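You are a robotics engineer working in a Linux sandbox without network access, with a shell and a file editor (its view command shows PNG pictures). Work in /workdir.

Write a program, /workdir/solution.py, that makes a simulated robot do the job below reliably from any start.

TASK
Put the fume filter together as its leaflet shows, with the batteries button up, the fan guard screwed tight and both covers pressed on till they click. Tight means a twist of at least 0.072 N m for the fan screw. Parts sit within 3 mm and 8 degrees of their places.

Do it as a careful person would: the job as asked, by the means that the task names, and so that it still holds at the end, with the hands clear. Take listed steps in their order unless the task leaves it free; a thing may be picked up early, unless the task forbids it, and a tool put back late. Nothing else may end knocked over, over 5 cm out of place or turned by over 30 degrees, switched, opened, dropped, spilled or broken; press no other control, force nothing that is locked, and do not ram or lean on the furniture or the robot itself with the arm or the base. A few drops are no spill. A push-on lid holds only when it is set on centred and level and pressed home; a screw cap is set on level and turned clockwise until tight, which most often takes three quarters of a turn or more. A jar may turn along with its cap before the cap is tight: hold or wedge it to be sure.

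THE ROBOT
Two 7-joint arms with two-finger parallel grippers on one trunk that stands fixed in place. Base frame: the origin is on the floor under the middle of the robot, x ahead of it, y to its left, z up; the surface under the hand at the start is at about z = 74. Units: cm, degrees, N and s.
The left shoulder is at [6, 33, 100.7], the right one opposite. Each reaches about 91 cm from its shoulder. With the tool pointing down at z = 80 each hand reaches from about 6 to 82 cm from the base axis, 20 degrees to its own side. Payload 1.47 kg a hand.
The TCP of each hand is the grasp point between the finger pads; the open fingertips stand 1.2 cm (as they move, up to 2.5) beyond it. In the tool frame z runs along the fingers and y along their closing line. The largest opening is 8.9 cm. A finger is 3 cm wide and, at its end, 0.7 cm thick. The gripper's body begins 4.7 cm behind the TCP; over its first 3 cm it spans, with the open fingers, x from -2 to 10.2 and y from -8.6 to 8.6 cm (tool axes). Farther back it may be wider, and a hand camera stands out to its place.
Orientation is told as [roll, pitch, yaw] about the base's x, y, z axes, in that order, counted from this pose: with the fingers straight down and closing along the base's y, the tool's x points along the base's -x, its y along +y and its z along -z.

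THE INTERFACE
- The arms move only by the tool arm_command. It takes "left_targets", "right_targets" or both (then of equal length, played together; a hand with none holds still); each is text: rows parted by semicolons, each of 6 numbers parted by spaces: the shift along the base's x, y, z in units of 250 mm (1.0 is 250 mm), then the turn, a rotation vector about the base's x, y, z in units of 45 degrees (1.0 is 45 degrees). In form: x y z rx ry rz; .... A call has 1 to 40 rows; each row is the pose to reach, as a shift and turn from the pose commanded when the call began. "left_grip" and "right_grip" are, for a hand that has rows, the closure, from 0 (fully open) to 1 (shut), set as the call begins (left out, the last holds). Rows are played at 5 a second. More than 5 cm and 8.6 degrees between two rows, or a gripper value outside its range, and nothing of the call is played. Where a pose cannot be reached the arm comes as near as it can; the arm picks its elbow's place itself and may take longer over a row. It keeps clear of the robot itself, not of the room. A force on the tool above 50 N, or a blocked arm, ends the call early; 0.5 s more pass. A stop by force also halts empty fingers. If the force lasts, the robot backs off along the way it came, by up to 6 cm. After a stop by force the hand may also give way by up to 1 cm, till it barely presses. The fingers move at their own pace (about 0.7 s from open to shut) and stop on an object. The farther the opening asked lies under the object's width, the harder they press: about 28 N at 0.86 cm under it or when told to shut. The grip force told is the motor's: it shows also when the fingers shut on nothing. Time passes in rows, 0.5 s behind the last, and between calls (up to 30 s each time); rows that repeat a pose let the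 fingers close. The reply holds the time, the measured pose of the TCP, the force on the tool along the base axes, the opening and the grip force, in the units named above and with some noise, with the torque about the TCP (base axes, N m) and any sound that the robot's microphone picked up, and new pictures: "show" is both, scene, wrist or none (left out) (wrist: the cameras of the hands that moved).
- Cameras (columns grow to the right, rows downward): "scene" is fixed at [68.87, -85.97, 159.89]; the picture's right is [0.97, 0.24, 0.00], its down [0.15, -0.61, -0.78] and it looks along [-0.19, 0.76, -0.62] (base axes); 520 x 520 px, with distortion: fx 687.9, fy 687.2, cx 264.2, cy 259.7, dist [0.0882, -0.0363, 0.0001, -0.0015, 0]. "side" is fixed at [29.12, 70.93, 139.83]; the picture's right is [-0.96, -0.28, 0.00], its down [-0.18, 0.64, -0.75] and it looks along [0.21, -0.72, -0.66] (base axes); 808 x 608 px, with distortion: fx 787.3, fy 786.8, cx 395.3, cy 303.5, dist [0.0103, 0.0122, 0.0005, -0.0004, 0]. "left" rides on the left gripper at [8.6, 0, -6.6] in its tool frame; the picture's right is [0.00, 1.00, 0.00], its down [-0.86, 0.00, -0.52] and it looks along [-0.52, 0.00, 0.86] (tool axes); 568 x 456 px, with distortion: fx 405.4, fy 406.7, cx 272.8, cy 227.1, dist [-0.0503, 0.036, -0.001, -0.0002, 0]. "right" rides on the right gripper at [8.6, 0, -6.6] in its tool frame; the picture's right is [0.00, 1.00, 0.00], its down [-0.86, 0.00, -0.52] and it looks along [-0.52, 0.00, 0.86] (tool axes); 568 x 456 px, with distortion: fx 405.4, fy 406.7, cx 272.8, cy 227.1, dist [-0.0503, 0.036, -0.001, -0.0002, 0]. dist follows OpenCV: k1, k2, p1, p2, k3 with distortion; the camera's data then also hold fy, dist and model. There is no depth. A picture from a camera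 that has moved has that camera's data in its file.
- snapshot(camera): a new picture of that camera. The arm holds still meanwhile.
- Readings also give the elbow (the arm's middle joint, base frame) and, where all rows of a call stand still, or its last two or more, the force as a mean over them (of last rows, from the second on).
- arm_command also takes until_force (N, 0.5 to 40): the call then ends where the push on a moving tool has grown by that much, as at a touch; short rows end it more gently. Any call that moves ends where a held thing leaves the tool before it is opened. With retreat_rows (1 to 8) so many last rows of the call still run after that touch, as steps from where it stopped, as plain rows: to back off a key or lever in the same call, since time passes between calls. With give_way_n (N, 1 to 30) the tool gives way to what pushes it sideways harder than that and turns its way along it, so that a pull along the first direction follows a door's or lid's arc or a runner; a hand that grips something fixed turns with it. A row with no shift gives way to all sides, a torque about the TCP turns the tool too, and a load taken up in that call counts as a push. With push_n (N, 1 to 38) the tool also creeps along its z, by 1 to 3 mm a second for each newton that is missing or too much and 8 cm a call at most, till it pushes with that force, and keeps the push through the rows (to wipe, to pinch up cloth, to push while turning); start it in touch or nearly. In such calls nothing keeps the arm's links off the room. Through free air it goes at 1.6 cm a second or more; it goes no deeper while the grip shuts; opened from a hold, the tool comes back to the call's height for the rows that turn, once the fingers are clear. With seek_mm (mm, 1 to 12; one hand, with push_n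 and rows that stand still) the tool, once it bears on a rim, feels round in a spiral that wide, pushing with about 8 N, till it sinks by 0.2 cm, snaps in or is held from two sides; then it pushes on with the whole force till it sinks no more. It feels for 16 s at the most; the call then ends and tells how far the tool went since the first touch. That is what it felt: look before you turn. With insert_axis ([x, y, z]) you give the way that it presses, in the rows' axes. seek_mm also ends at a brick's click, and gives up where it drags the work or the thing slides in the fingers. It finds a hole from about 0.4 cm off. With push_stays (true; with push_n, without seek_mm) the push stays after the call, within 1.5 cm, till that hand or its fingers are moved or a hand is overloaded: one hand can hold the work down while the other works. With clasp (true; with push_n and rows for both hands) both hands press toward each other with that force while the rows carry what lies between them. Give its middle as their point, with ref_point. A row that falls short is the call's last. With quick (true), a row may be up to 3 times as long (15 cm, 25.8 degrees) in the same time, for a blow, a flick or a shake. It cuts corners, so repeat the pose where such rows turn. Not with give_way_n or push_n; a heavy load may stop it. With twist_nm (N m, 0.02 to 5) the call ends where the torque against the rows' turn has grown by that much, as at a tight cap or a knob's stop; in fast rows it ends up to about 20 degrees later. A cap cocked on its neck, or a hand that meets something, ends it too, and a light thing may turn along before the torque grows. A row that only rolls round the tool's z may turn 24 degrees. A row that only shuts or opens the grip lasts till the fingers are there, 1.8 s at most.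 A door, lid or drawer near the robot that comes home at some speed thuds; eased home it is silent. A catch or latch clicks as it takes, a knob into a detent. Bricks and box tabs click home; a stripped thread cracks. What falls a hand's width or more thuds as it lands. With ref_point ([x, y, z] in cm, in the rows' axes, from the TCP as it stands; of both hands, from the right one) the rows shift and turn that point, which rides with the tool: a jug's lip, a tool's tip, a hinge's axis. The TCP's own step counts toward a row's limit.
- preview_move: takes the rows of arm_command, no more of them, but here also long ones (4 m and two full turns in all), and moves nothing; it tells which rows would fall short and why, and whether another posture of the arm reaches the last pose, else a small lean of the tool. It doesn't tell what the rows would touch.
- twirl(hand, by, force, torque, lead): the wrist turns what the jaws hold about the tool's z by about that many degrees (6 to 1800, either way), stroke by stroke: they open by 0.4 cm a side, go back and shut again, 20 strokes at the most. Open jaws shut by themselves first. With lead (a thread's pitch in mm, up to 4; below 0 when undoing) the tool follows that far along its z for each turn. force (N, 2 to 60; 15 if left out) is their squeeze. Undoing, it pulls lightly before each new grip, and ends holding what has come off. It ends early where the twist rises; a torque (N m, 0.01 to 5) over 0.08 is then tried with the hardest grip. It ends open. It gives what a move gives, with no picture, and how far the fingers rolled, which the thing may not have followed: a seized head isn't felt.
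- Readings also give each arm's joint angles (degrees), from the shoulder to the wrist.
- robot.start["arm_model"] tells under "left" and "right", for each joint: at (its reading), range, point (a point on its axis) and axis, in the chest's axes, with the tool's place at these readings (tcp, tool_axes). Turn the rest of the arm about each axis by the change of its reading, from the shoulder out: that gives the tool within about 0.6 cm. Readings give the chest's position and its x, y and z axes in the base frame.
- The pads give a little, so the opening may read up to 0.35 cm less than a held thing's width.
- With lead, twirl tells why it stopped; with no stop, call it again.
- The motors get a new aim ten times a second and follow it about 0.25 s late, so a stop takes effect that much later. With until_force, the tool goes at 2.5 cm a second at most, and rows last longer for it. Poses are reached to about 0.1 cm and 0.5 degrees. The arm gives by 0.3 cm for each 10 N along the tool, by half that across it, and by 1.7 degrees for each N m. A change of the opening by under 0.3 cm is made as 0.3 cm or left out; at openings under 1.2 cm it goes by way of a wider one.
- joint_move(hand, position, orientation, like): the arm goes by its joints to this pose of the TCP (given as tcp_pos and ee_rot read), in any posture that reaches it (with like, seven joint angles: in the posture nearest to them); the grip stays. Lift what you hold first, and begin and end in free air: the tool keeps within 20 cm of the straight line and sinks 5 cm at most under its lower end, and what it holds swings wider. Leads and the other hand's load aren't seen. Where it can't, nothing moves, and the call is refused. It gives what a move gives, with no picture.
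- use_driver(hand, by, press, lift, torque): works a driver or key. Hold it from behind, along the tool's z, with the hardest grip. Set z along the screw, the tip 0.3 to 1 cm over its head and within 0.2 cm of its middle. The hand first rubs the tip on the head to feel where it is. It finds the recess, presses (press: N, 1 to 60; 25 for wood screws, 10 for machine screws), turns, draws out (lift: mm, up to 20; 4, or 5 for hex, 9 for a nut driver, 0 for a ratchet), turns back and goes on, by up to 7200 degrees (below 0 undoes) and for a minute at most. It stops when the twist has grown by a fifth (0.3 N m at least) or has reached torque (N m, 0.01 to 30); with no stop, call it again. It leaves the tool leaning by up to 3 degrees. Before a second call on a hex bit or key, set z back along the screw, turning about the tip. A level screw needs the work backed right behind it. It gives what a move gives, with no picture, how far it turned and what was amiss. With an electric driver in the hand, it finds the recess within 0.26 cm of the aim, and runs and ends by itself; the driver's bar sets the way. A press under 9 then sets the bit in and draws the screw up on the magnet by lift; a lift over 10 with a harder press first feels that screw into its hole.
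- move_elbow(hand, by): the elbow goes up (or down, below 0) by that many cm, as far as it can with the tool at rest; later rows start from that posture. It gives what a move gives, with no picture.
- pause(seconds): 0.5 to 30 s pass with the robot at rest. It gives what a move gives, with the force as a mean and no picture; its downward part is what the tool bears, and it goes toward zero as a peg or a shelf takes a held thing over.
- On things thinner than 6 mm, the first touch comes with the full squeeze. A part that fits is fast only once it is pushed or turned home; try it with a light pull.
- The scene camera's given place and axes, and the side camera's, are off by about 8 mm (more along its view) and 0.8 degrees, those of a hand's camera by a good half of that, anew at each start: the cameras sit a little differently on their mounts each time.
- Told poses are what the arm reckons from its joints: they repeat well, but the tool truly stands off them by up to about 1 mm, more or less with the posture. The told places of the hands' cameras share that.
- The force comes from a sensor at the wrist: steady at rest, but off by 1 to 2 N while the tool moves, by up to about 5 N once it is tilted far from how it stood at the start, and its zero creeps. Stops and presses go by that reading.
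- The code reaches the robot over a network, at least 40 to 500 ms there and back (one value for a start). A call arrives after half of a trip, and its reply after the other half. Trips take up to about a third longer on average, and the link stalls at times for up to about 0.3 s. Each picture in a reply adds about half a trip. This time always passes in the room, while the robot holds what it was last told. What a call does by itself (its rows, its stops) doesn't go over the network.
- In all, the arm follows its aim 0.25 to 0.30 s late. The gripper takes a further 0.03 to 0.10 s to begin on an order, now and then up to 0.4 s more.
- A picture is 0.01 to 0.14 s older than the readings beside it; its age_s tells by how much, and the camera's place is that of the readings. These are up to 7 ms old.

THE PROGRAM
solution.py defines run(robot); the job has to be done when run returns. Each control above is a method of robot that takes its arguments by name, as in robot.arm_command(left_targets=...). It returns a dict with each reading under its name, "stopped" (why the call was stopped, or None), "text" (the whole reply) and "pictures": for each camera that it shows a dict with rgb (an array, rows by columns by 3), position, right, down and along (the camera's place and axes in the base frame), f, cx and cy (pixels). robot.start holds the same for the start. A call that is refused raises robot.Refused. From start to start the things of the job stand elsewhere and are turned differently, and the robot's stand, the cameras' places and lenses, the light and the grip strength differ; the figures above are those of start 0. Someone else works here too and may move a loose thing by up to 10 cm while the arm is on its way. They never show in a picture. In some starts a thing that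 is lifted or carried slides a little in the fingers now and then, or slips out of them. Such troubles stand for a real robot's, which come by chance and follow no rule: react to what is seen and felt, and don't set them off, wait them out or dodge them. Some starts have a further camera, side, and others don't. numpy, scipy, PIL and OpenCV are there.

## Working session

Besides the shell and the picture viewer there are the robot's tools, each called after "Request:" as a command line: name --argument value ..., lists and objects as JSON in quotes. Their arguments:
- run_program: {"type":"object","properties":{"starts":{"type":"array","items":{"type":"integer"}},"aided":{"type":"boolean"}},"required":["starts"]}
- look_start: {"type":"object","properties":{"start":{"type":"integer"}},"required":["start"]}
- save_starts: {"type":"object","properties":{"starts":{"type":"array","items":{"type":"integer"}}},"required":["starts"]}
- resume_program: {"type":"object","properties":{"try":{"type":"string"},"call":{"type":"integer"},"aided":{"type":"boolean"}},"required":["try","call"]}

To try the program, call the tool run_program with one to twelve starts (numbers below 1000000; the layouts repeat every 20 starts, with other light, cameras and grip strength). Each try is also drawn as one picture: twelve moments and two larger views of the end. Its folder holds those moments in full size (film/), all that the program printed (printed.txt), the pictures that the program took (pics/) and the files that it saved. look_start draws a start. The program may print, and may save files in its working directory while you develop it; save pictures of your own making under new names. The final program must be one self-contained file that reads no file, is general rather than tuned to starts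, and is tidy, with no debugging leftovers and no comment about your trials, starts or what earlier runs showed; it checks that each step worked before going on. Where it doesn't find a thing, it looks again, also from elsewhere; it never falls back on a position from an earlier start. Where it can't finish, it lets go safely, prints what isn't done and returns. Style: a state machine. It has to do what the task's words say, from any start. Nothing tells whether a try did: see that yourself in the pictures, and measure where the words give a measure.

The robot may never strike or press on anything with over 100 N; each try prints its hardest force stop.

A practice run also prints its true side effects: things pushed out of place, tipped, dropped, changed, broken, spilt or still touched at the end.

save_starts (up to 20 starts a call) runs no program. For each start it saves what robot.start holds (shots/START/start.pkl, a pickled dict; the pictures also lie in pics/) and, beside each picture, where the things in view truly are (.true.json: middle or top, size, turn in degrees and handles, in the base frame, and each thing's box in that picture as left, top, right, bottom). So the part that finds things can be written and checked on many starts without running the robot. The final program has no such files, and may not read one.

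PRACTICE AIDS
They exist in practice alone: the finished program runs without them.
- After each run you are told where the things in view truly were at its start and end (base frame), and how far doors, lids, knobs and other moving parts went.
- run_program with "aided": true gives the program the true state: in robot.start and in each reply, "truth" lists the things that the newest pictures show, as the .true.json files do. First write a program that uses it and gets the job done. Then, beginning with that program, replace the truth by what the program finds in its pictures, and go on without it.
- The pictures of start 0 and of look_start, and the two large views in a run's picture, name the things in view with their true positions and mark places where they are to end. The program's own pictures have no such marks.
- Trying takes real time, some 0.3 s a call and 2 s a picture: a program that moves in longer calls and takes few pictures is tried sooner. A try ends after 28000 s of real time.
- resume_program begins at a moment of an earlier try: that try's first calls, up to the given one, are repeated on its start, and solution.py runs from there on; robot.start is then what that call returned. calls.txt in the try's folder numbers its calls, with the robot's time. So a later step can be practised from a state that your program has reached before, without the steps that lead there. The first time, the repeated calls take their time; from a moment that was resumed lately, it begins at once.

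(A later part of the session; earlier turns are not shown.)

View /workdir/tmp/m.png

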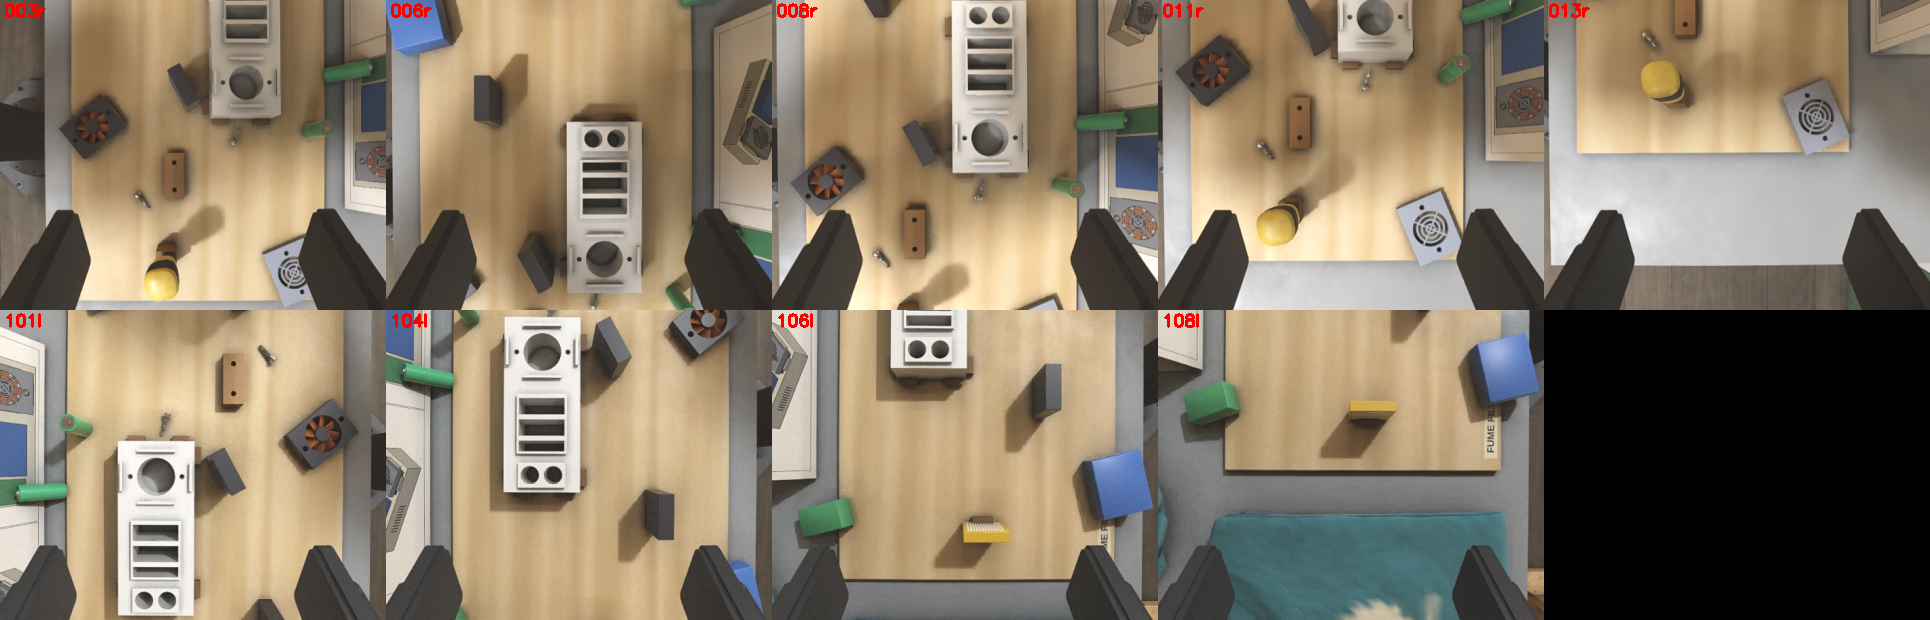

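```bash
cd /workdir; ls; ls src tmp runs; wc -l src/*.py; cat src/head.py src/a_geometry.py src/b_robot_model.py
```

```text
pics
runs
shots
solution.py
src
start0
tmp
runs:
002_start16
003_start16
004_start4
005_start4
006_start8
007_start11
008_start14
008_start18
008_start5

src:
a_geometry.py
b_robot_model.py
c_vision.py
d_things.py
g_arm.py
head.py

tmp:
_all.py
base.py
build.py
cal8.pkl
cam.py
collect.py
fing.py
fit_housing.py
kin.py
lib.py
m.png
mont.py
opt.py
pnp.py
  144 src/a_geometry.py
   98 src/b_robot_model.py
  201 src/c_vision.py
   73 src/d_things.py
   81 src/g_arm.py
   10 src/head.py
  607 total
import functools
import itertools
import math
from dataclasses import dataclass, field

import cv2
import numpy as np
from scipy import ndimage
from scipy.spatial.transform import Rotation

# --------------------------------------------------------------------------- geometry
# A pose is a 4 x 4 matrix. Lengths are in cm, angles in degrees.

X, Y, Z = np.eye(3)


def unit(v):
    v = np.asarray(v, float)
    return v / np.maximum(np.linalg.norm(v, axis=-1, keepdims=True), 1e-12)


def shift(x=0.0, y=0.0, z=0.0):
    pose = np.eye(4)
    pose[:3, 3] = x, y, z
    return pose


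def turn(axis, degrees):
    pose = np.eye(4)
    pose[:3, :3] = cv2.Rodrigues(unit(axis) * math.radians(degrees))[0]
    return pose


def nudge(step):
    """The pose of six numbers: a shift and a rotation vector."""
    pose = shift(*step[:3])
    pose[:3, :3] = cv2.Rodrigues(np.radians(step[3:]))[0]
    return pose


def rotation_vector(matrix):
    return Rotation.from_matrix(matrix[:3, :3]).as_rotvec(degrees=True)


def inverse(pose):
    back = np.eye(4)
    back[:3, :3] = pose[:3, :3].T
    back[:3, 3] = -pose[:3, :3].T @ pose[:3, 3]
    return back


def place(pose, points):
    return np.asarray(points, float) @ pose[:3, :3].T + pose[:3, 3]


def placed_at(pose, point):
    """The same orientation at another point."""
    moved = pose.copy()
    moved[:3, 3] = point
    return moved


def raised(pose, height):
    return shift(z=height) @ pose


def frame(z_axis, y_hint, origin=(0, 0, 0)):
    z_axis = unit(z_axis)
    x_axis = unit(np.cross(y_hint, z_axis))
    pose = shift(*origin)
    pose[:3, :3] = np.column_stack([x_axis, np.cross(z_axis, x_axis), z_axis])
    return pose


def angle_between(a, b):
    return math.degrees(math.acos(np.clip(np.dot(unit(a), unit(b)), -1.0, 1.0)))


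def distance(pose_a, pose_b):
    return float(np.linalg.norm(pose_a[:3, 3] - pose_b[:3, 3]))


DOWN = turn(Y, 180)  # the tool at roll, pitch and yaw zero
CUBE = np.array(list(itertools.product((-1.0, 1.0), repeat=3)))


class Boxes:
    """Oriented boxes: middles (n, 3), axes (n, 3, 3) as columns, half sizes (n, 3)."""

    def __init__(self, middles=(), axes=(), halves=()):
        self.middles = np.reshape(middles, (-1, 3)).astype(float)
        self.axes = np.reshape(axes, (-1, 3, 3)).astype(float)
        self.halves = np.reshape(halves, (-1, 3)).astype(float)

    @classmethod
    def spanning(cls, *spans):
        """Boxes along the axes, each given as (x0, x1, y0, y1, z0, z1)."""
        ends = np.reshape(spans, (-1, 3, 2))
        return cls(ends.mean(2), [np.eye(3)] * len(ends), np.abs(np.diff(ends)) / 2)

    @classmethod
    def bar(cls, start, end, half_width, half_depth, side=X):
        """A box from one point to another, half_depth thick toward side."""
        axes = frame(np.subtract(end, start), side)[:3, :3]
        length = np.linalg.norm(np.subtract(end, start))
        return cls(np.add(start, end) / 2, axes, (half_width, half_depth, length / 2))

    @classmethod
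    def rod(cls, radius, low, high):
        """A six-sided prism round the z axis."""
        slab = cls.spanning((-radius, radius, -0.5 * radius, 0.5 * radius, low, high))
        return slab + slab.at(turn(Z, 60)) + slab.at(turn(Z, 120))

    def __add__(self, other):
        return Boxes(np.r_[self.middles, other.middles], np.r_[self.axes, other.axes],
                     np.r_[self.halves, other.halves])

    def at(self, pose):
        return Boxes(place(pose, self.middles), pose[:3, :3] @ self.axes, self.halves)

    def grown(self, margin):
        return Boxes(self.middles, self.axes, self.halves + margin)

    def corners(self):
        return self.middles[:, None] + (CUBE * self.halves[:, None]) @ self.axes.swapaxes(1, 2)

    def gap(self, other, far=3.0):
        """The least distance to the other boxes, up to far; below zero where they overlap."""
        apart = other.middles[None] - self.middles[:, None]
        spans = [np.abs(b.axes) @ b.halves[..., None] for b in (self, other)]
        near = (np.abs(apart) < spans[0][:, None, :, 0] + spans[1][None, :, :, 0] + far).all(2)
        mine, theirs = np.nonzero(near)
        if not len(mine):
            return far
        a, b = self.axes[mine].swapaxes(1, 2), other.axes[theirs].swapaxes(1, 2)
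        crossed = unit(np.cross(a[:, :, None], b[:, None]).reshape(-1, 9, 3) + 1e-9)
        tests = np.concatenate([a, b, crossed], 1)
        gaps = (np.abs(tests @ apart[mine, theirs][..., None])
                - np.abs(tests @ self.axes[mine]) @ self.halves[mine][..., None]
                - np.abs(tests @ other.axes[theirs]) @ other.halves[theirs][..., None])
        return min(far, float(gaps.max(1).min()))

    def hide(self, eye, points):
        """Which points lie behind or in one of the boxes, as seen from eye."""
        if not len(self.middles) or not len(points):
            return np.zeros(len(points), bool)
        origin = (eye - self.middles)[:, None] @ self.axes
        ray = (points - eye)[None] @ self.axes
        ray = np.where(np.abs(ray) < 1e-9, 1e-9, ray)
        one, two = (-self.halves[:, None] - origin) / ray, (self.halves[:, None] - origin) / ray
        enter, leave = np.minimum(one, two).max(2), np.maximum(one, two).min(2)
        return ((enter < leave) & (enter < 1) & (leave > 0)).any(0)


# --------------------------------------------------------------------------- the robot's shape

HANDS = ("right", "left")
SIDE = {"right": -1.0, "left": 1.0}
OPEN = 8.89
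PAD_HALF = 1.5
LENS = frame((-0.5158, 0, 0.8567), (-0.8567, 0, -0.5158), (8.6, 0, -6.6))  # camera in the tool
UPPER_ARM, FOREARM, WRIST_OFFSET, WRIST_TO_TCP = (5.25, 29.3), (-7.75, 34.25), 7.6, 24.7
JOINT_RANGE = np.array([[-170, 170], [-110, 112], [-170, 170], [32, 170],
                        [-170, 170], [14, 165], [-168, 168]])


def fingertip(width):
    """How far the fingertips stand beyond the TCP at an opening."""
    return math.sqrt(5.5 ** 2 - (width / 2 - 0.9) ** 2) - 3.0


def finger_boxes(width):
    tip, inner = fingertip(width), width / 2
    boxes = Boxes()
    for side in (-1, 1):
        boxes += Boxes.spanning(
            (-1.55, 1.55, side * inner, side * (inner + 0.72), tip - 1.2, tip),
            (-1.6, 1.6, side * inner, side * (inner + 1.35), tip - 4.4, tip - 1.2))
    return boxes


@functools.lru_cache(maxsize=256)
def hand_boxes(width):
    """Fingers, their links, the gripper's body and the camera, in the tool frame."""
    tip, inner = fingertip(width), width / 2
    boxes = finger_boxes(width)
    for side in (-1, 1):
        boxes += Boxes.bar((0, side * (inner + 0.7), tip - 3.9),
                           (0, side * (inner + 3.0), tip - 6.6), 1.0, 1.6)
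    return (boxes + Boxes.bar((3, 0, -12.8), (8.5, 0, -8.8), 0.7, 0.7, Y)
            + Boxes.spanning((-2.6, 2.6, -5.4, 5.4, -7.7, -4.7), (-3.8, 3.8, -5.4, 5.4, -19, -7.7),
                             (-6.1, -3.0, -2.5, 2.5, -12.3, -7.8))
            + Boxes.spanning((-1.5, 1.5, -1.3, 1.3, -3.0, 0.0)).at(LENS))


def posture(hand, tool):
    """Joint angles with the elbow up and the arm's joints in the room; None out of reach."""
    mirror = np.diag([1.0, -SIDE[hand], 1.0, 1.0])
    tool = mirror @ tool @ mirror
    shoulder, way = np.array([6.0, -33.0, 100.7]), tool[:3, 2]
    flange = tool[:3, 3] - WRIST_TO_TCP * way - shoulder
    upper, fore = math.hypot(*UPPER_ARM), math.hypot(*FOREARM)
    forearm = unit([flange[0], flange[1], -0.3 * np.linalg.norm(flange)])
    for _ in range(12):
        wrist = flange - WRIST_OFFSET * unit(forearm - forearm @ way * way)
        span = min(np.linalg.norm(wrist), upper + fore - 1e-6)
        bend = math.acos(max(-1.0, (span ** 2 - upper ** 2 - fore ** 2) / (2 * upper * fore)))
        swing = math.atan2(wrist[1], wrist[0])
        lean = (math.atan2(math.hypot(*wrist[:2]), wrist[2])
                - math.atan2(fore * math.sin(bend), upper + fore * math.cos(bend)))
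        pitch = lean + bend - math.atan2(*FOREARM)
        out = np.array([math.cos(swing), math.sin(swing), 0.0])
        forearm = unit(0.4 * forearm + math.sin(pitch) * out + math.cos(pitch) * Z)
    swing, pitch, lift = np.degrees([swing, pitch, lean - math.atan2(*UPPER_ARM)])
    rest = (turn(Y, -pitch) @ turn(Z, -swing) @ tool @ turn(Z, 180))[:3, :3]
    angles = np.r_[swing, lift, 0.0, pitch - lift, np.degrees(
        [math.atan2(rest[1, 2], rest[0, 2]), math.acos(min(1.0, rest[2, 2])),
         math.atan2(rest[2, 1], -rest[2, 0])])]
    if (angles < JOINT_RANGE[:, 0]).any() or (angles > JOINT_RANGE[:, 1]).any():
        return None
    elbow = upper * (math.sin(lean) * out + math.cos(lean) * Z)
    return angles, place(mirror, shoulder + np.array([elbow, wrist, flange]))


def arm_boxes(joints, tool):
    """Forearm and wrist, from the elbow, the wrist's middle and the last joint."""
    elbow, wrist, flange = joints
    across = np.cross(flange - wrist, tool[:3, 2])
    return (Boxes.bar(elbow, wrist, 5.5, 5.5, across)
            + Boxes.bar(wrist - 4.5 * unit(flange - wrist), flange, 4.8, 7.0, across)
            + Boxes.bar(flange - 4 * tool[:3, 2], flange + 7 * tool[:3, 2], 4.2, 4.2, across))


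def forward(hand, angles):
    """The tool's pose and the arm's joints, as posture gives them, at these joint angles."""
    mirror = np.diag([1.0, -SIDE[hand], 1.0, 1.0])
    elbow = (shift(6, -33, 100.7) @ turn(Z, angles[0]) @ turn(Y, angles[1]) @ turn(Z, angles[2])
             @ shift(UPPER_ARM[0], 0, UPPER_ARM[1]) @ turn(Y, angles[3]))
    wrist = elbow @ shift(FOREARM[0], 0, FOREARM[1]) @ turn(Z, angles[4]) @ turn(Y, angles[5])
    flange = wrist @ shift(x=-WRIST_OFFSET)
    tool = flange @ turn(Z, angles[6] + 180) @ shift(z=WRIST_TO_TCP)
    return mirror @ tool @ mirror, place(mirror, [p[:3, 3] for p in (elbow, wrist, flange)])


def clearance(hand, tool, width, obstacles):
    """How far hand and arm stay off the obstacles at a pose; -inf where it is out of reach."""
    reached = posture(hand, tool)
    if reached is None:
        return -math.inf
    return (hand_boxes(round(width, 1)).at(tool) + arm_boxes(reached[1], tool)).gap(obstacles)
```

```bash
cd /workdir; cat src/c_vision.py src/d_things.py src/g_arm.py
```

```text
# --------------------------------------------------------------------------- pictures and edges

class View:
    """One picture of a hand camera, with where it was taken."""

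    def __init__(self, picture, hand, width, mounts):
        self.hand, self.width, self.mounts = hand, width, mounts
        self.rgb = picture["rgb"].astype(np.float32)
        self.soft = cv2.GaussianBlur(self.rgb, (0, 0), 1.0)
        self.told = frame(picture["along"], picture["down"], picture["position"])
        self.tool = self.told @ inverse(LENS)
        self.focal = np.array([picture["f"], picture.get("fy", picture["f"])])
        self.centre = np.array([picture["cx"], picture["cy"]])
        self.dist = np.array(picture.get("dist", np.zeros(5)), float)
        self.size = np.array(self.rgb.shape[1::-1])

    @property
    def pose(self):
        """The camera's pose, with the error of its mount taken out."""
        return self.told @ self.mounts[self.hand]

    @property
    def eye(self):
        return self.pose[:3, 3]

    def project(self, points, camera=None):
        local = place(inverse(self.pose if camera is None else camera), points)
        flat = np.clip(local[..., :2] / np.maximum(local[..., 2:], 0.5), -1.5, 1.5)
        x, y = flat[..., 0], flat[..., 1]
        k1, k2, p1, p2, k3 = self.dist
        r2 = x * x + y * y
        radial = 1 + r2 * (k1 + r2 * (k2 + r2 * k3))
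        bent = np.stack([x * radial + 2 * p1 * x * y + p2 * (r2 + 2 * x * x),
                         y * radial + 2 * p2 * x * y + p1 * (r2 + 2 * y * y)], -1)
        return bent * self.focal + self.centre

    def rays(self, pixels):
        matrix = np.array([[self.focal[0], 0, self.centre[0]],
                           [0, self.focal[1], self.centre[1]], [0, 0, 1]])
        flat = cv2.undistortPoints(np.reshape(pixels, (-1, 1, 2)).astype(float), matrix, self.dist)
        return unit(np.c_[flat[:, 0], np.ones(len(flat))]) @ self.pose[:3, :3].T

    def on_level(self, pixels, height):
        """Where the pixels' rays meet a level plane."""
        rays = self.rays(pixels)
        return self.eye + rays * (height - self.eye[2]) / np.minimum(rays[:, 2:], -0.05)

    def sample(self, pixels, image=None):
        pixels = pixels.astype(np.float32)
        return cv2.remap(self.rgb if image is None else image, pixels[..., 0], pixels[..., 1],
                         cv2.INTER_LINEAR, borderMode=cv2.BORDER_REPLICATE)

    def inside(self, pixels, border=4):
        return ((pixels > border) & (pixels < self.size - 1 - border)).all(-1)

    def fingers(self, margin=0.2):
        return finger_boxes(self.width).grown(margin).at(self.tool)

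    def outline(self, boxes):
        """A mask of the pixels that the boxes cover."""
        mask = np.zeros(self.rgb.shape[:2], np.uint8)
        for corners in self.project(boxes.corners()):
            cv2.fillConvexPoly(mask, cv2.convexHull(np.round(corners).astype(np.int32)), 1)
        return mask

    @property
    def free(self):
        """A mask of the pixels that the hand's own fingers leave free."""
        return 1 - self.outline(self.fingers())


class Edges:
    """Points on edges: each with the edge's way, the normals of the two faces that meet
    there, and the way to its darker side (zero where either side may be darker)."""

    def __init__(self, rows=()):
        self.rows = np.reshape(rows, (-1, 5, 3)).astype(float)
        self.points, self.ways, self.first, self.second, self.dark = self.rows.swapaxes(0, 1)

    def __add__(self, other):
        return Edges(np.r_[self.rows, other.rows])

    def at(self, pose):
        rows = self.rows @ pose[:3, :3].T
        rows[:, 0] += pose[:3, 3]
        return Edges(rows)

    @classmethod
    def line(cls, start, end, first, second, dark=(0, 0, 0), spacing=0.25):
        way = np.subtract(end, start)
        length = np.linalg.norm(way)
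        inset = min(0.15 / length, 0.3)
        steps = np.linspace(inset, 1 - inset, max(2, round(length / spacing)))
        return cls([(start + step * way, way / length, first, second, dark) for step in steps])

    @classmethod
    def ring(cls, middle, radius, dark=0.0, normal=Z, count=None):
        """A level circle; dark is 1 where its inside is darker, -1 where its outside is."""
        angles = np.linspace(0, 2 * np.pi, count or max(14, round(radius * 25)), endpoint=False)
        outs = np.c_[np.cos(angles), np.sin(angles), 0 * angles]
        return cls([(middle + radius * out, np.cross(Z, out), normal, normal, -dark * out)
                    for out in outs])

    @classmethod
    def rectangle(cls, middle, length, width, dark=0.0, normal=Z):
        """A level rectangle, dark as for a ring."""
        edges = cls()
        for out, along, reach, half in ((X, Y, length / 2, width / 2), (Y, X, width / 2, length / 2)):
            for side in (-1, 1):
                centre = middle + side * reach * out
                edges += cls.line(centre - half * along, centre + half * along,
                                  normal, normal, -dark * side * out)
        return edges

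    @classmethod
    def box(cls, size):
        half, edges = np.diag(size) / 2, cls()
        for axis in range(3):
            for one, two in itertools.product((-1, 1), repeat=2):
                a, b = one * half[axis - 1], two * half[axis - 2]
                edges += cls.line(a + b - half[axis], a + b + half[axis], unit(a), unit(b))
        return edges


@dataclass
class Marks:
    """Edge points of a model and where they were found in one view."""
    view: View
    points: np.ndarray
    pixels: np.ndarray
    normals: np.ndarray
    weights: np.ndarray

    def errors(self, pose, camera=None):
        """How far the model's points lie off the edges found, in pixels."""
        off = self.view.project(place(pose, self.points), camera) - self.pixels
        return (off * self.normals).sum(1)


def edge_strength(slope, darker):
    """The strength of colour slopes; zero where they darken toward the wrong side."""
    return np.sqrt((slope ** 2).mean(-1)) * (slope.sum(-1) * darker[:, None] <= 0)


def best_slide(view, pixels, normals, darker, slide):
    """The shift of up to slide pixels that lays the whole model best on the picture's edges."""
    steps = np.linspace(-slide, slide, 2 * math.ceil(slide / 1.5) + 1)
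    shifts = np.stack(np.meshgrid(steps, steps), -1).reshape(-1, 2)
    some = slice(None, None, 1 + len(pixels) // 160)
    spots, normals = pixels[some, None] + shifts, normals[some, None]
    slope = (view.sample(spots + 1.2 * normals, view.soft)
             - view.sample(spots - 1.2 * normals, view.soft)) / 2.4
    strength = edge_strength(slope, darker[some])
    merit = (strength / (strength + 3)).mean(0) * (1 - 0.04 * (shifts ** 2).sum(1) / slide ** 2)
    return shifts[merit.argmax()]


def find_marks(view, edges, pose, reach, screens, slide=0):
    """Looks across each visible edge of a model, up to reach pixels, for the picture's edge."""
    seen = edges.at(pose)
    sight = unit(view.eye - seen.points)
    facing = np.maximum((seen.first * sight).sum(1), (seen.second * sight).sum(1)) > 0.08
    pixels = view.project(seen.points)
    keep = facing & view.inside(pixels) & ~screens.hide(view.eye, seen.points)
    keep &= np.linalg.norm(np.cross(seen.ways, sight), axis=1) > 0.25
    if not keep.any():
        return Marks(view, np.zeros((0, 3)), np.zeros((0, 2)), np.zeros((0, 2)), np.zeros(0))
    points, pixels = seen.points[keep], pixels[keep]
    ways = unit(view.project(points + 0.01 * seen.ways[keep]) - pixels)
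    normals = ways[:, ::-1] * (1, -1)
    darker = np.sign(((view.project(points + 0.01 * seen.dark[keep]) - pixels) * normals).sum(1))
    if slide:
        pixels = pixels + best_slide(view, pixels, normals, darker, slide)
    steps = np.arange(-reach - 3, reach + 3.01, 0.5)
    across = pixels[:, None] + steps[None, :, None] * normals[:, None]
    profile = sum(view.sample(across + beside * ways[:, None]) for beside in (-2, -0.7, 0.7, 2)) / 4
    strength = edge_strength(2 * ndimage.gaussian_filter1d(profile, 1.6, axis=1, order=1), darker)
    peaks = (strength >= np.roll(strength, 1, 1)) & (strength > np.roll(strength, -1, 1))
    merit = np.sqrt(strength) * np.exp(-0.8 * (steps / reach) ** 2) * peaks * (np.abs(steps) <= reach)
    best, each = np.clip(merit.argmax(1), 1, len(steps) - 2), np.arange(len(points))
    before, top, after = (strength[each, best + k] for k in (-1, 0, 1))
    offset = steps[best] + 0.25 * np.clip((after - before) / (2 * top - before - after + 1e-6), -1, 1)
    weights = np.clip((top - 0.6) / 2.5, 0, 1) * (merit[each, best] > 0)
    return Marks(view, edges.points[keep], pixels + offset[:, None] * normals, normals, weights)


def robust_solve(errors_of, weights, spreads, scale, prior=None, rounds=3):
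    """Gauss-Newton for small steps that make the errors (pixels) least, with outliers
    beyond about scale left out. Each step is drawn to -prior as if known to its spread."""
    spreads = np.asarray(spreads, float)
    prior = np.zeros(len(spreads)) if prior is None else prior
    errors = errors_of(np.zeros(len(spreads)))
    slopes = np.column_stack([(errors_of(1e-3 * way) - errors) / 1e-3 for way in np.eye(len(spreads))])
    step = np.zeros(len(spreads))
    for _ in range(rounds):
        trust = weights / (1 + ((errors + slopes @ step) / scale) ** 2) ** 2
        step = np.linalg.solve(slopes.T * trust @ slopes + np.diag(spreads ** -2.0),
                               -slopes.T * trust @ errors - prior / spreads ** 2)
    return step


# --------------------------------------------------------------------------- the things
# The housing's frame lies in the middle of its deck, with x toward the fan.

DECK = 78.5            # where the search for the housing begins
BOARD_TOP, TABLE_TOP, COLLAR = -3.6, -4.5, 0.4
FAN_X, SCREW_Y, WELL_X, WELL_Y = 5.5, 2.7, -7.4, 1.2
SLOTS = ((-4.4, 1.08), (-2.5, 1.68), (-0.3, 1.68))
SLOT_LENGTH = 4.68


def housing_edges():
    edges = Edges.rectangle(np.zeros(3), 18.4, 8.0) + Edges.ring(FAN_X * X, 1.99, 1)
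    for side in (-1, 1):
        edges += Edges.ring(np.array([FAN_X, side * SCREW_Y, 0]), 0.245, 1)
        edges += Edges.ring(np.array([WELL_X, side * WELL_Y, COLLAR]), 0.935, 1)
    for x, width in SLOTS:
        edges += Edges.rectangle(np.array([x, 0, COLLAR]), width, SLOT_LENGTH, 1)
    return edges


def finger_edges(width):
    """The outline of both fingers as the hand's camera sees it, in the tool frame."""
    tip, edges = fingertip(width), Edges()
    for side in (-1, 1):
        for start, end, dark in FINGER_OUTLINE:
            start, end = ((np.add(p, (0, width / 2, tip)) * (1, side, 1)) for p in (start, end))
            edges += Edges.line(start, end, X, -Z, np.multiply(dark, (1, side, 1)), 0.1)
    return edges


FINGER_OUTLINE = (((-1.1, 0, -0.05), (1.1, 0, -0.05), -Z), ((-1.48, 0, -0.4), (-1.48, 0, -3.0), X),
                  ((1.6, 0.7, -0.4), (1.6, 0.7, -1.7), -Y), ((1.45, 0.2, -0.15), (1.45, 0.7, -0.15), -Z))
HOUSING_EDGES = housing_edges()
HOUSING_BOXES = Boxes.spanning((-9.2, 9.2, -4, 4, BOARD_TOP, 0), (-5.2, 1.0, -2.6, 2.6, 0, COLLAR),
                               (-8.7, -6.1, -2.45, 2.45, 0, COLLAR),
                               (2.65, 8.35, -2, 2, 0, COLLAR), (4, 7, -3.75, 3.75, 0, COLLAR))
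BENCH_BOXES = Boxes.spanning((-80, 80, -60, 60, -12, TABLE_TOP), (-33, 33, -22, 11, -6, BOARD_TOP))


def plan_view(view, pose, half_size, scale):
    """A view laid flat on the xy plane of a pose, and where that shows something."""
    xs, ys = (np.arange(-half, half + 1e-6, 1 / scale) for half in half_size)
    points = place(pose, np.stack([*np.meshgrid(xs, ys), np.zeros((len(ys), len(xs)))], -1))
    pixels = view.project(points)
    return view.sample(pixels, view.soft), view.inside(pixels) & (view.sample(pixels, view.free) > 0)


def spot_housing(view):
    """The housing's rough pose in a view and how well it matches, from 0 to 1."""
    scale, half = 5, 34
    middle = view.on_level(view.centre, DECK)[0]
    picture, shown = plan_view(view, shift(*middle), (half, half), scale)
    shade = np.log(picture[..., 2] + 10)
    shade = np.where(shown, shade, np.median(shade[shown])).astype(np.float32)
    x, y = np.meshgrid(np.arange(-50, 51) / scale, np.arange(-24, 25) / scale)
    pattern = np.where((np.abs(x) < 9.2) & (np.abs(y) < 4), 1.0, 0.5)
    pattern[(np.hypot(x - FAN_X, y) < 2) | (np.hypot(x - WELL_X, np.abs(y) - WELL_Y) < 0.94)] = 0.2
    for slot_x, width in SLOTS:
        pattern[(np.abs(x - slot_x) < width / 2) & (np.abs(y) < SLOT_LENGTH / 2)] = 0.0
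    pattern = cv2.GaussianBlur(pattern.astype(np.float32), (0, 0), 0.8)
    grain = np.random.default_rng(0).normal(0, 0.03, shade.shape).astype(np.float32)
    best = (None, 0.0)
    for yaw in range(0, 360, 5):
        spin = cv2.getRotationMatrix2D((half * scale, half * scale), yaw, 1)
        turned = cv2.warpAffine(shade, spin, shade.shape, borderMode=cv2.BORDER_REPLICATE) + grain
        _, match, _, (column, row) = cv2.minMaxLoc(
            cv2.matchTemplate(turned, pattern, cv2.TM_CCOEFF_NORMED))
        if match > best[1]:
            offset = shift((column + 50) / scale - half, (row + 24) / scale - half)
            best = (shift(*middle) @ turn(Z, yaw) @ offset, match)
    return best


# --------------------------------------------------------------------------- moving

class Trouble(Exception):
    """A step did not work out."""


class Arm:
    """One arm: keeps track of the commanded pose and moves by absolute poses."""

    def __init__(self, robot, hand, mounts):
        self.robot, self.hand, self.mounts = robot, hand, mounts
        self.reading = robot.start
        self.aim = self.tool

    def read(self, name):
        return self.reading[f"{self.hand}_{name}"]

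    @property
    def tool(self):
        pose = shift(*self.read("tcp_pos"))
        pose[:3, :3] = Rotation.from_euler("xyz", self.read("ee_rot"), degrees=True).as_matrix()
        return pose @ DOWN

    @property
    def width(self):
        return self.read("grip_width")

    def call(self, control, **arguments):
        self.reading = getattr(self.robot, control)(**arguments)
        return self.reading

    def play(self, poses, opening=None, **options):
        """Plays poses as rows. Returns why the call was stopped, or None."""
        rows = [np.r_[(pose[:3, 3] - self.aim[:3, 3]) / 25,
                      rotation_vector(pose @ inverse(self.aim)) / 45] for pose in poses]
        options[f"{self.hand}_targets"] = ";".join(" ".join(f"{v:.6f}" for v in row) for row in rows)
        if opening is not None:
            options[f"{self.hand}_grip"] = float(np.clip(1 - opening / OPEN, 0, 1))
        stopped = self.call("arm_command", **options)["stopped"]
        strayed = stopped or distance(self.tool, poses[-1]) > 1.5 or "push_n" in options
        self.aim = self.tool if strayed else poses[-1]
        return stopped

    def glide(self, target, step=3.0, rest=0, **options):
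        """Goes straight to a pose, step cm a row, and stays there for rest rows."""
        spin = rotation_vector(target @ inverse(self.aim))
        way = target[:3, 3] - self.aim[:3, 3]
        count = math.ceil(max(np.linalg.norm(way) / step, np.linalg.norm(spin) / 7, 1e-6))
        count = min(count, 40 - rest)
        poses = [placed_at(nudge(np.r_[0, 0, 0, spin * share]) @ self.aim, self.aim[:3, 3] + way * share)
                 for share in np.arange(1, count + 1) / count]
        return self.play(poses + [target] * rest, **options)

    def set_opening(self, opening):
        self.play([self.aim], opening)

    def swing(self, target):
        """Goes by the joints to a pose in free air, in the posture that was planned."""
        angles = Rotation.from_matrix((target @ inverse(DOWN))[:3, :3]).as_euler("xyz", degrees=True)
        stopped = self.call("joint_move", hand=self.hand, position=target[:3, 3].tolist(),
                            orientation=angles.tolist(),
                            like=posture(self.hand, target)[0].tolist())["stopped"]
        self.aim = self.tool if stopped else target
        return stopped

    def look(self):
        picture = self.robot.snapshot(camera=self.hand)["pictures"][self.hand]
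        return View(picture, self.hand, self.width, self.mounts)


def facing(hand, yaw, pitch=0.0):
    """The tool pointing down, turned inward by yaw; at a pitch of 31 its camera looks down."""
    return turn(Z, SIDE[hand] * yaw) @ turn(Y, pitch) @ DOWN


def aimed_at(attitude, point, away):
    """The tool's pose, in this attitude, whose camera sees a point from so far away."""
    camera = placed_at(attitude, (0, 0, 0)) @ LENS
    return placed_at(attitude, point - away * camera[:3, 2] - camera[:3, 3])
```

```bash
cd /workdir; cat tmp/build.py tmp/lib.py tmp/collect.py tmp/opt.py tmp/pnp.py tmp/fing.py tmp/mont.py
```

```text
import glob,sys
src=''.join(open(f).read() for f in ['/workdir/src/head.py']+sorted(glob.glob('/workdir/src/[a-z]_*.py')))
for f in sys.argv[1:]: src+=open(f).read()
open('/workdir/solution.py','w').write(src.rstrip()+'\n')
compile(src,'solution.py','exec'); print(len(src.splitlines()),'lines')
import glob,sys,pickle,json,os
_src=''.join(open(f).read() for f in ['/workdir/src/head.py']+sorted(glob.glob('/workdir/src/[a-z]_*.py')))
open('/workdir/tmp/_all.py','w').write(_src)
from _all import *
from mont import mont
np.set_printoptions(precision=3,suppress=True,linewidth=200)
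def tool_of(r,h):
    T=shift(*r[h+'_tcp_pos']); T[:3,:3]=Rotation.from_euler('xyz',r[h+'_ee_rot'],degrees=True).as_matrix()@DOWN[:3,:3]; return T
def bgr(v): return np.ascontiguousarray(v.rgb[...,::-1]).astype(np.uint8)
def load_views(run,mounts=None,width=OPEN):
    mounts=mounts if mounts is not None else {h:np.eye(4) for h in HANDS}
    out=[]
    for f in sorted(glob.glob(f'/workdir/runs/{run}/pics/*.png'),key=lambda f:(int(os.path.basename(f).split('_')[0]),f)):
        n,h=os.path.basename(f)[:-4].split('_')
        if h not in HANDS or int(n)==0: continue
        p=json.load(open(f[:-4]+'.json')); p['rgb']=cv2.imread(f)[...,::-1]
        v=View(p,h,width,mounts); v.name=f'{n}{h[0]}'; out.append(v)
    return out
SHORT={'blue cartridge cover':'blue cover','carbon cartridge':'carbon','fan guard':'guard','fan screw':'screw','filter fan':'fan','fume filter housing':'H','fume filter parts board':'B','green battery':'battery','green battery cover':'green cover','stubby screwdriver':'driver','yellow dust filter':'yellow','fume filter leaflet':'L'}
def truth(start):
    T={}
    for f in glob.glob(f'/workdir/shots/{start%20}/pics/*.true.json'):
        for t in json.load(open(f))['things']:
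            if t['name'] in SHORT: T[(t['name'],tuple(t['centre']))]=dict(t,kind=SHORT[t['name']])
    return list(T.values())
import pickle
def run(robot):
    mounts = {h: np.eye(4) for h in HANDS}
    arms = {h: Arm(robot, h, mounts) for h in HANDS}
    log = []
    T = [t for t in robot.start['truth']]
    def shot(arm, tag):
        r = robot.snapshot(camera=arm.hand); p = r['pictures'][arm.hand]
        for t in r['truth']:
            if not any(t['name'] == u['name'] and t['centre'] == u['centre'] for u in T): T.append(t)
        log.append(dict(tag=tag, hand=arm.hand, width=arm.width, pic=p, tool=arm.tool))
    def go(arm, pose):
        if posture(arm.hand, pose) is None: return False
        high = placed_at(pose, (*pose[:2, 3], max(pose[2, 3], 90)))
        if posture(arm.hand, high) is None: return False
        if np.linalg.norm(rotation_vector(pose @ inverse(arm.aim))) < 1 and pose[2, 3] > 90 and arm.aim[2, 3] > 90:
            arm.glide(pose, 4.5, rest=1); return True
        if arm.aim[2, 3] < 89.9: arm.glide(placed_at(arm.aim, (*arm.aim[:2, 3], 90)))
        arm.swing(high)
        if high[2, 3] > pose[2, 3]: arm.glide(pose, rest=1)
        return True
    H = np.array([t for t in T if t['name'] == 'fume filter housing'][0]['centre']) + (0, 0, 1.6)
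    park = lambda h: go(arms[h], placed_at(facing(h, 60), (28, SIDE[h] * 50, 105)))
    park('left')
    for h in HANDS:
        arm = arms[h]; s = SIDE[h]
        if h == 'right':
            go(arm, aimed_at(facing(h, 90, 31), np.array([55, -6, 78.5]), 32)); shot(arm, 'first')
        for dy in (-6, 7, 20, 33):
            if go(arm, aimed_at(facing(h, 90, 31), H + (-3, s * dy, -3.6), 33)): shot(arm, 'survey')
            else: print('no survey', h, dy)
        for yaw, pitch, d in ((0, 0, 20), (90, 0, 18), (90, 31, 19), (180, 15, 20), (270, 0, 18)):
            if go(arm, aimed_at(facing(h, yaw, pitch), H, d)): shot(arm, 'cal')
            else: print('no cal', h, yaw, pitch)
        if CLOSE:
            for t in list(T):
                c = np.array(t['centre'])
                if t['size'][0] > 10 or (c[1] > H[1]) != (s > 0): continue
                top = np.array([c[0], c[1], t['foot_top_z'][1]])
                for yaw, pitch in ((0, 0), (90, 15)):
                    if go(arm, aimed_at(facing(h, yaw, pitch), top, 17)): shot(arm, 'close ' + t['name'])
        park(h)
    pickle.dump((T, log), open('data.pkl', 'wb'))
CLOSE = True
exec(open('fit_housing.py').read().split('own=')[0])
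g=np.array([5.5,2.0,2.7,.25,.4,-.3,-2.5,-4.4,1.7,1.1,4.7,-7.4,1.2,.95,18.4,8,1.0,-5.2,5.2,-6.1,-8.7,4.9,.4])
E=edges(g)
ims=[]
for v,r in zip(V,L):
    best=None
    for z0,rz in itertools.product((0,.4,.8),(-1,0,1)):
        C=nudge([0,0,z0,0,0,rz])
        for reach,slide in ((5,25),(4,8),(3,0),(3,0),(2,0),(2,0)):
            mounts[v.hand]=C
            m=find_marks(v,E,H,reach,v.fingers(.5),slide)
            s=robust_solve(lambda s:m.errors(H,v.told@C@nudge(s)),m.weights,[3]*6,30 if slide else reach/2.5)
            C=C@nudge(s)
        e=m.errors(H,v.told@C); sc=((np.abs(e)<.7)*m.weights).sum()/m.weights.sum()
        if best is None or sc>best[0]: best=(sc,C,np.median(np.abs(e)))
    print(v.hand,r[v.hand+'_ee_rot'],round(best[0],2),round(best[2],2),best[1][:3,3],rotation_vector(best[1]), (inverse(v.tool@LENS)@v.told)[:3,3])
from lib import *
L=[r for r in pickle.load(open('../runs/006_start8/log.pkl','rb')) if r['tag']=='H']
mounts={'right':nudge([.33,-.10,.81,.5,-.1,-.5]),'left':nudge([.05,.32,.57,-.1,.2,-.05])}
V=[View(r['pictures'][h],h,tool_of(r,h),r[h+'_grip_width'],mounts) for r in L for h in r['pictures']]
ims=[]
for h in HANDS:
    vs=[v for v in V if v.hand==h]; v=vs[0]
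    im=np.mean([u.rgb for u in vs],0)[...,::-1]
    im=(255*(im/255)**.6).astype(np.uint8); S=3
    im=cv2.resize(im,None,fx=S,fy=S,interpolation=cv2.INTER_CUBIC)
    cam=LENS@mounts[h]; w=OPEN/2; t=fingertip(OPEN)
    for s in(-1,1):
        for pts,col in (([(1.5,w,t-3.8),(1.5,w,t),(-1.5,w,t),(-1.5,w,t-3.8)],(0,0,255)),([(1.6,w+.7,t-1.2),(1.6,w+.7,t),(1.6,w,t)],(0,255,0)),([(1.6,w+1.3,t-3.8),(1.6,w+1.3,t-1.2),(1.6,w+.7,t-1.2)],(255,0,0))):
            q=(v.project(np.array(pts)*(1,s,1),cam)+.5)*S-.5
            cv2.polylines(im,[(q*16).astype(np.int32)],False,col,1,16,4)
    im=im[280*S:]
    ims+= [im[:,:150*S],im[:,-185*S:-35*S]]
mont(ims,4,1,'m.png')
import sys, cv2, numpy as np
def mont(files, cols, scale=1.0, out='tmp/m.png', labels=None):
    ims=[cv2.imread(f) if isinstance(f,str) else f for f in files]
    ims=[cv2.resize(i,None,fx=scale,fy=scale,interpolation=cv2.INTER_AREA if scale<1 else cv2.INTER_CUBIC) for i in ims]
    h=max(i.shape[0] for i in ims); w=max(i.shape[1] for i in ims)
    rows=(len(ims)+cols-1)//cols
    M=np.zeros((rows*h,cols*w,3),np.uint8)
    for k,i in enumerate(ims):
        r,c=divmod(k,cols)
        M[r*h:r*h+i.shape[0],c*w:c*w+i.shape[1]]=i
        if labels: cv2.putText(M,str(labels[k]),(c*w+4,r*h+16),0,0.55,(0,0,255),2)
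    cv2.imwrite(out,M)
if __name__=='__main__':
    mont(sys.argv[4:],int(sys.argv[2]),float(sys.argv[3]),sys.argv[1],[f.split('/')[-1][:-4] for f in sys.argv[4:]])
```

```bash
cd /workdir; ls runs/008_start5 runs/008_start5/pics | head -100 | tr '\n' ' '; python3 tmp/mont.py tmp/m.png 3 0.9 $(ls runs/008_start5/pics/*_right.png | head -10 | tail -9)
```

```text
runs/008_start5: calls.txt film film.png pics printed.txt solution.py  runs/008_start5/pics: 000_left.json 000_left.png 000_right.json 000_right.png 000_scene.json 000_scene.png 000_side.json 000_side.png 003_right.json 003_right.png 006_right.json 006_right.png 008_right.json 008_right.png 010_right.json 010_right.png 013_right.json 013_right.png 016_right.json 016_right.png 021_right.json 021_right.png 025_right.json 025_right.png 030_right.json 030_right.png 035_right.json 035_right.png 041_right.json 041_right.png 046_right.json 046_right.png 051_right.json 051_right.png 054_right.json 054_right.png 058_left.json 058_left.png 061_left.json 061_left.png 063_left.json 063_left.png 065_left.json 065_left.png 069_left.json 069_left.png 073_left.json 073_left.png 078_left.json 078_left.png 083_left.json 083_left.png 088_left.json 088_left.png 094_left.json 094_left.png 099_left.json 099_left.png 103_left.json 103_left.png 108_left.json 108_left.png 113_left.json 113_left.png 118_left.json 118_left.png 122_left.json 122_left.png 127_left.json 127_left.png 131_left.json 131_left.png 136_left.json 136_left.png 141_left.json 141_left.png 145_left.json 145_left.png 150_left.json 150_left.png 155_left.json 155_left.png 159_left.json 159_left.png 
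```

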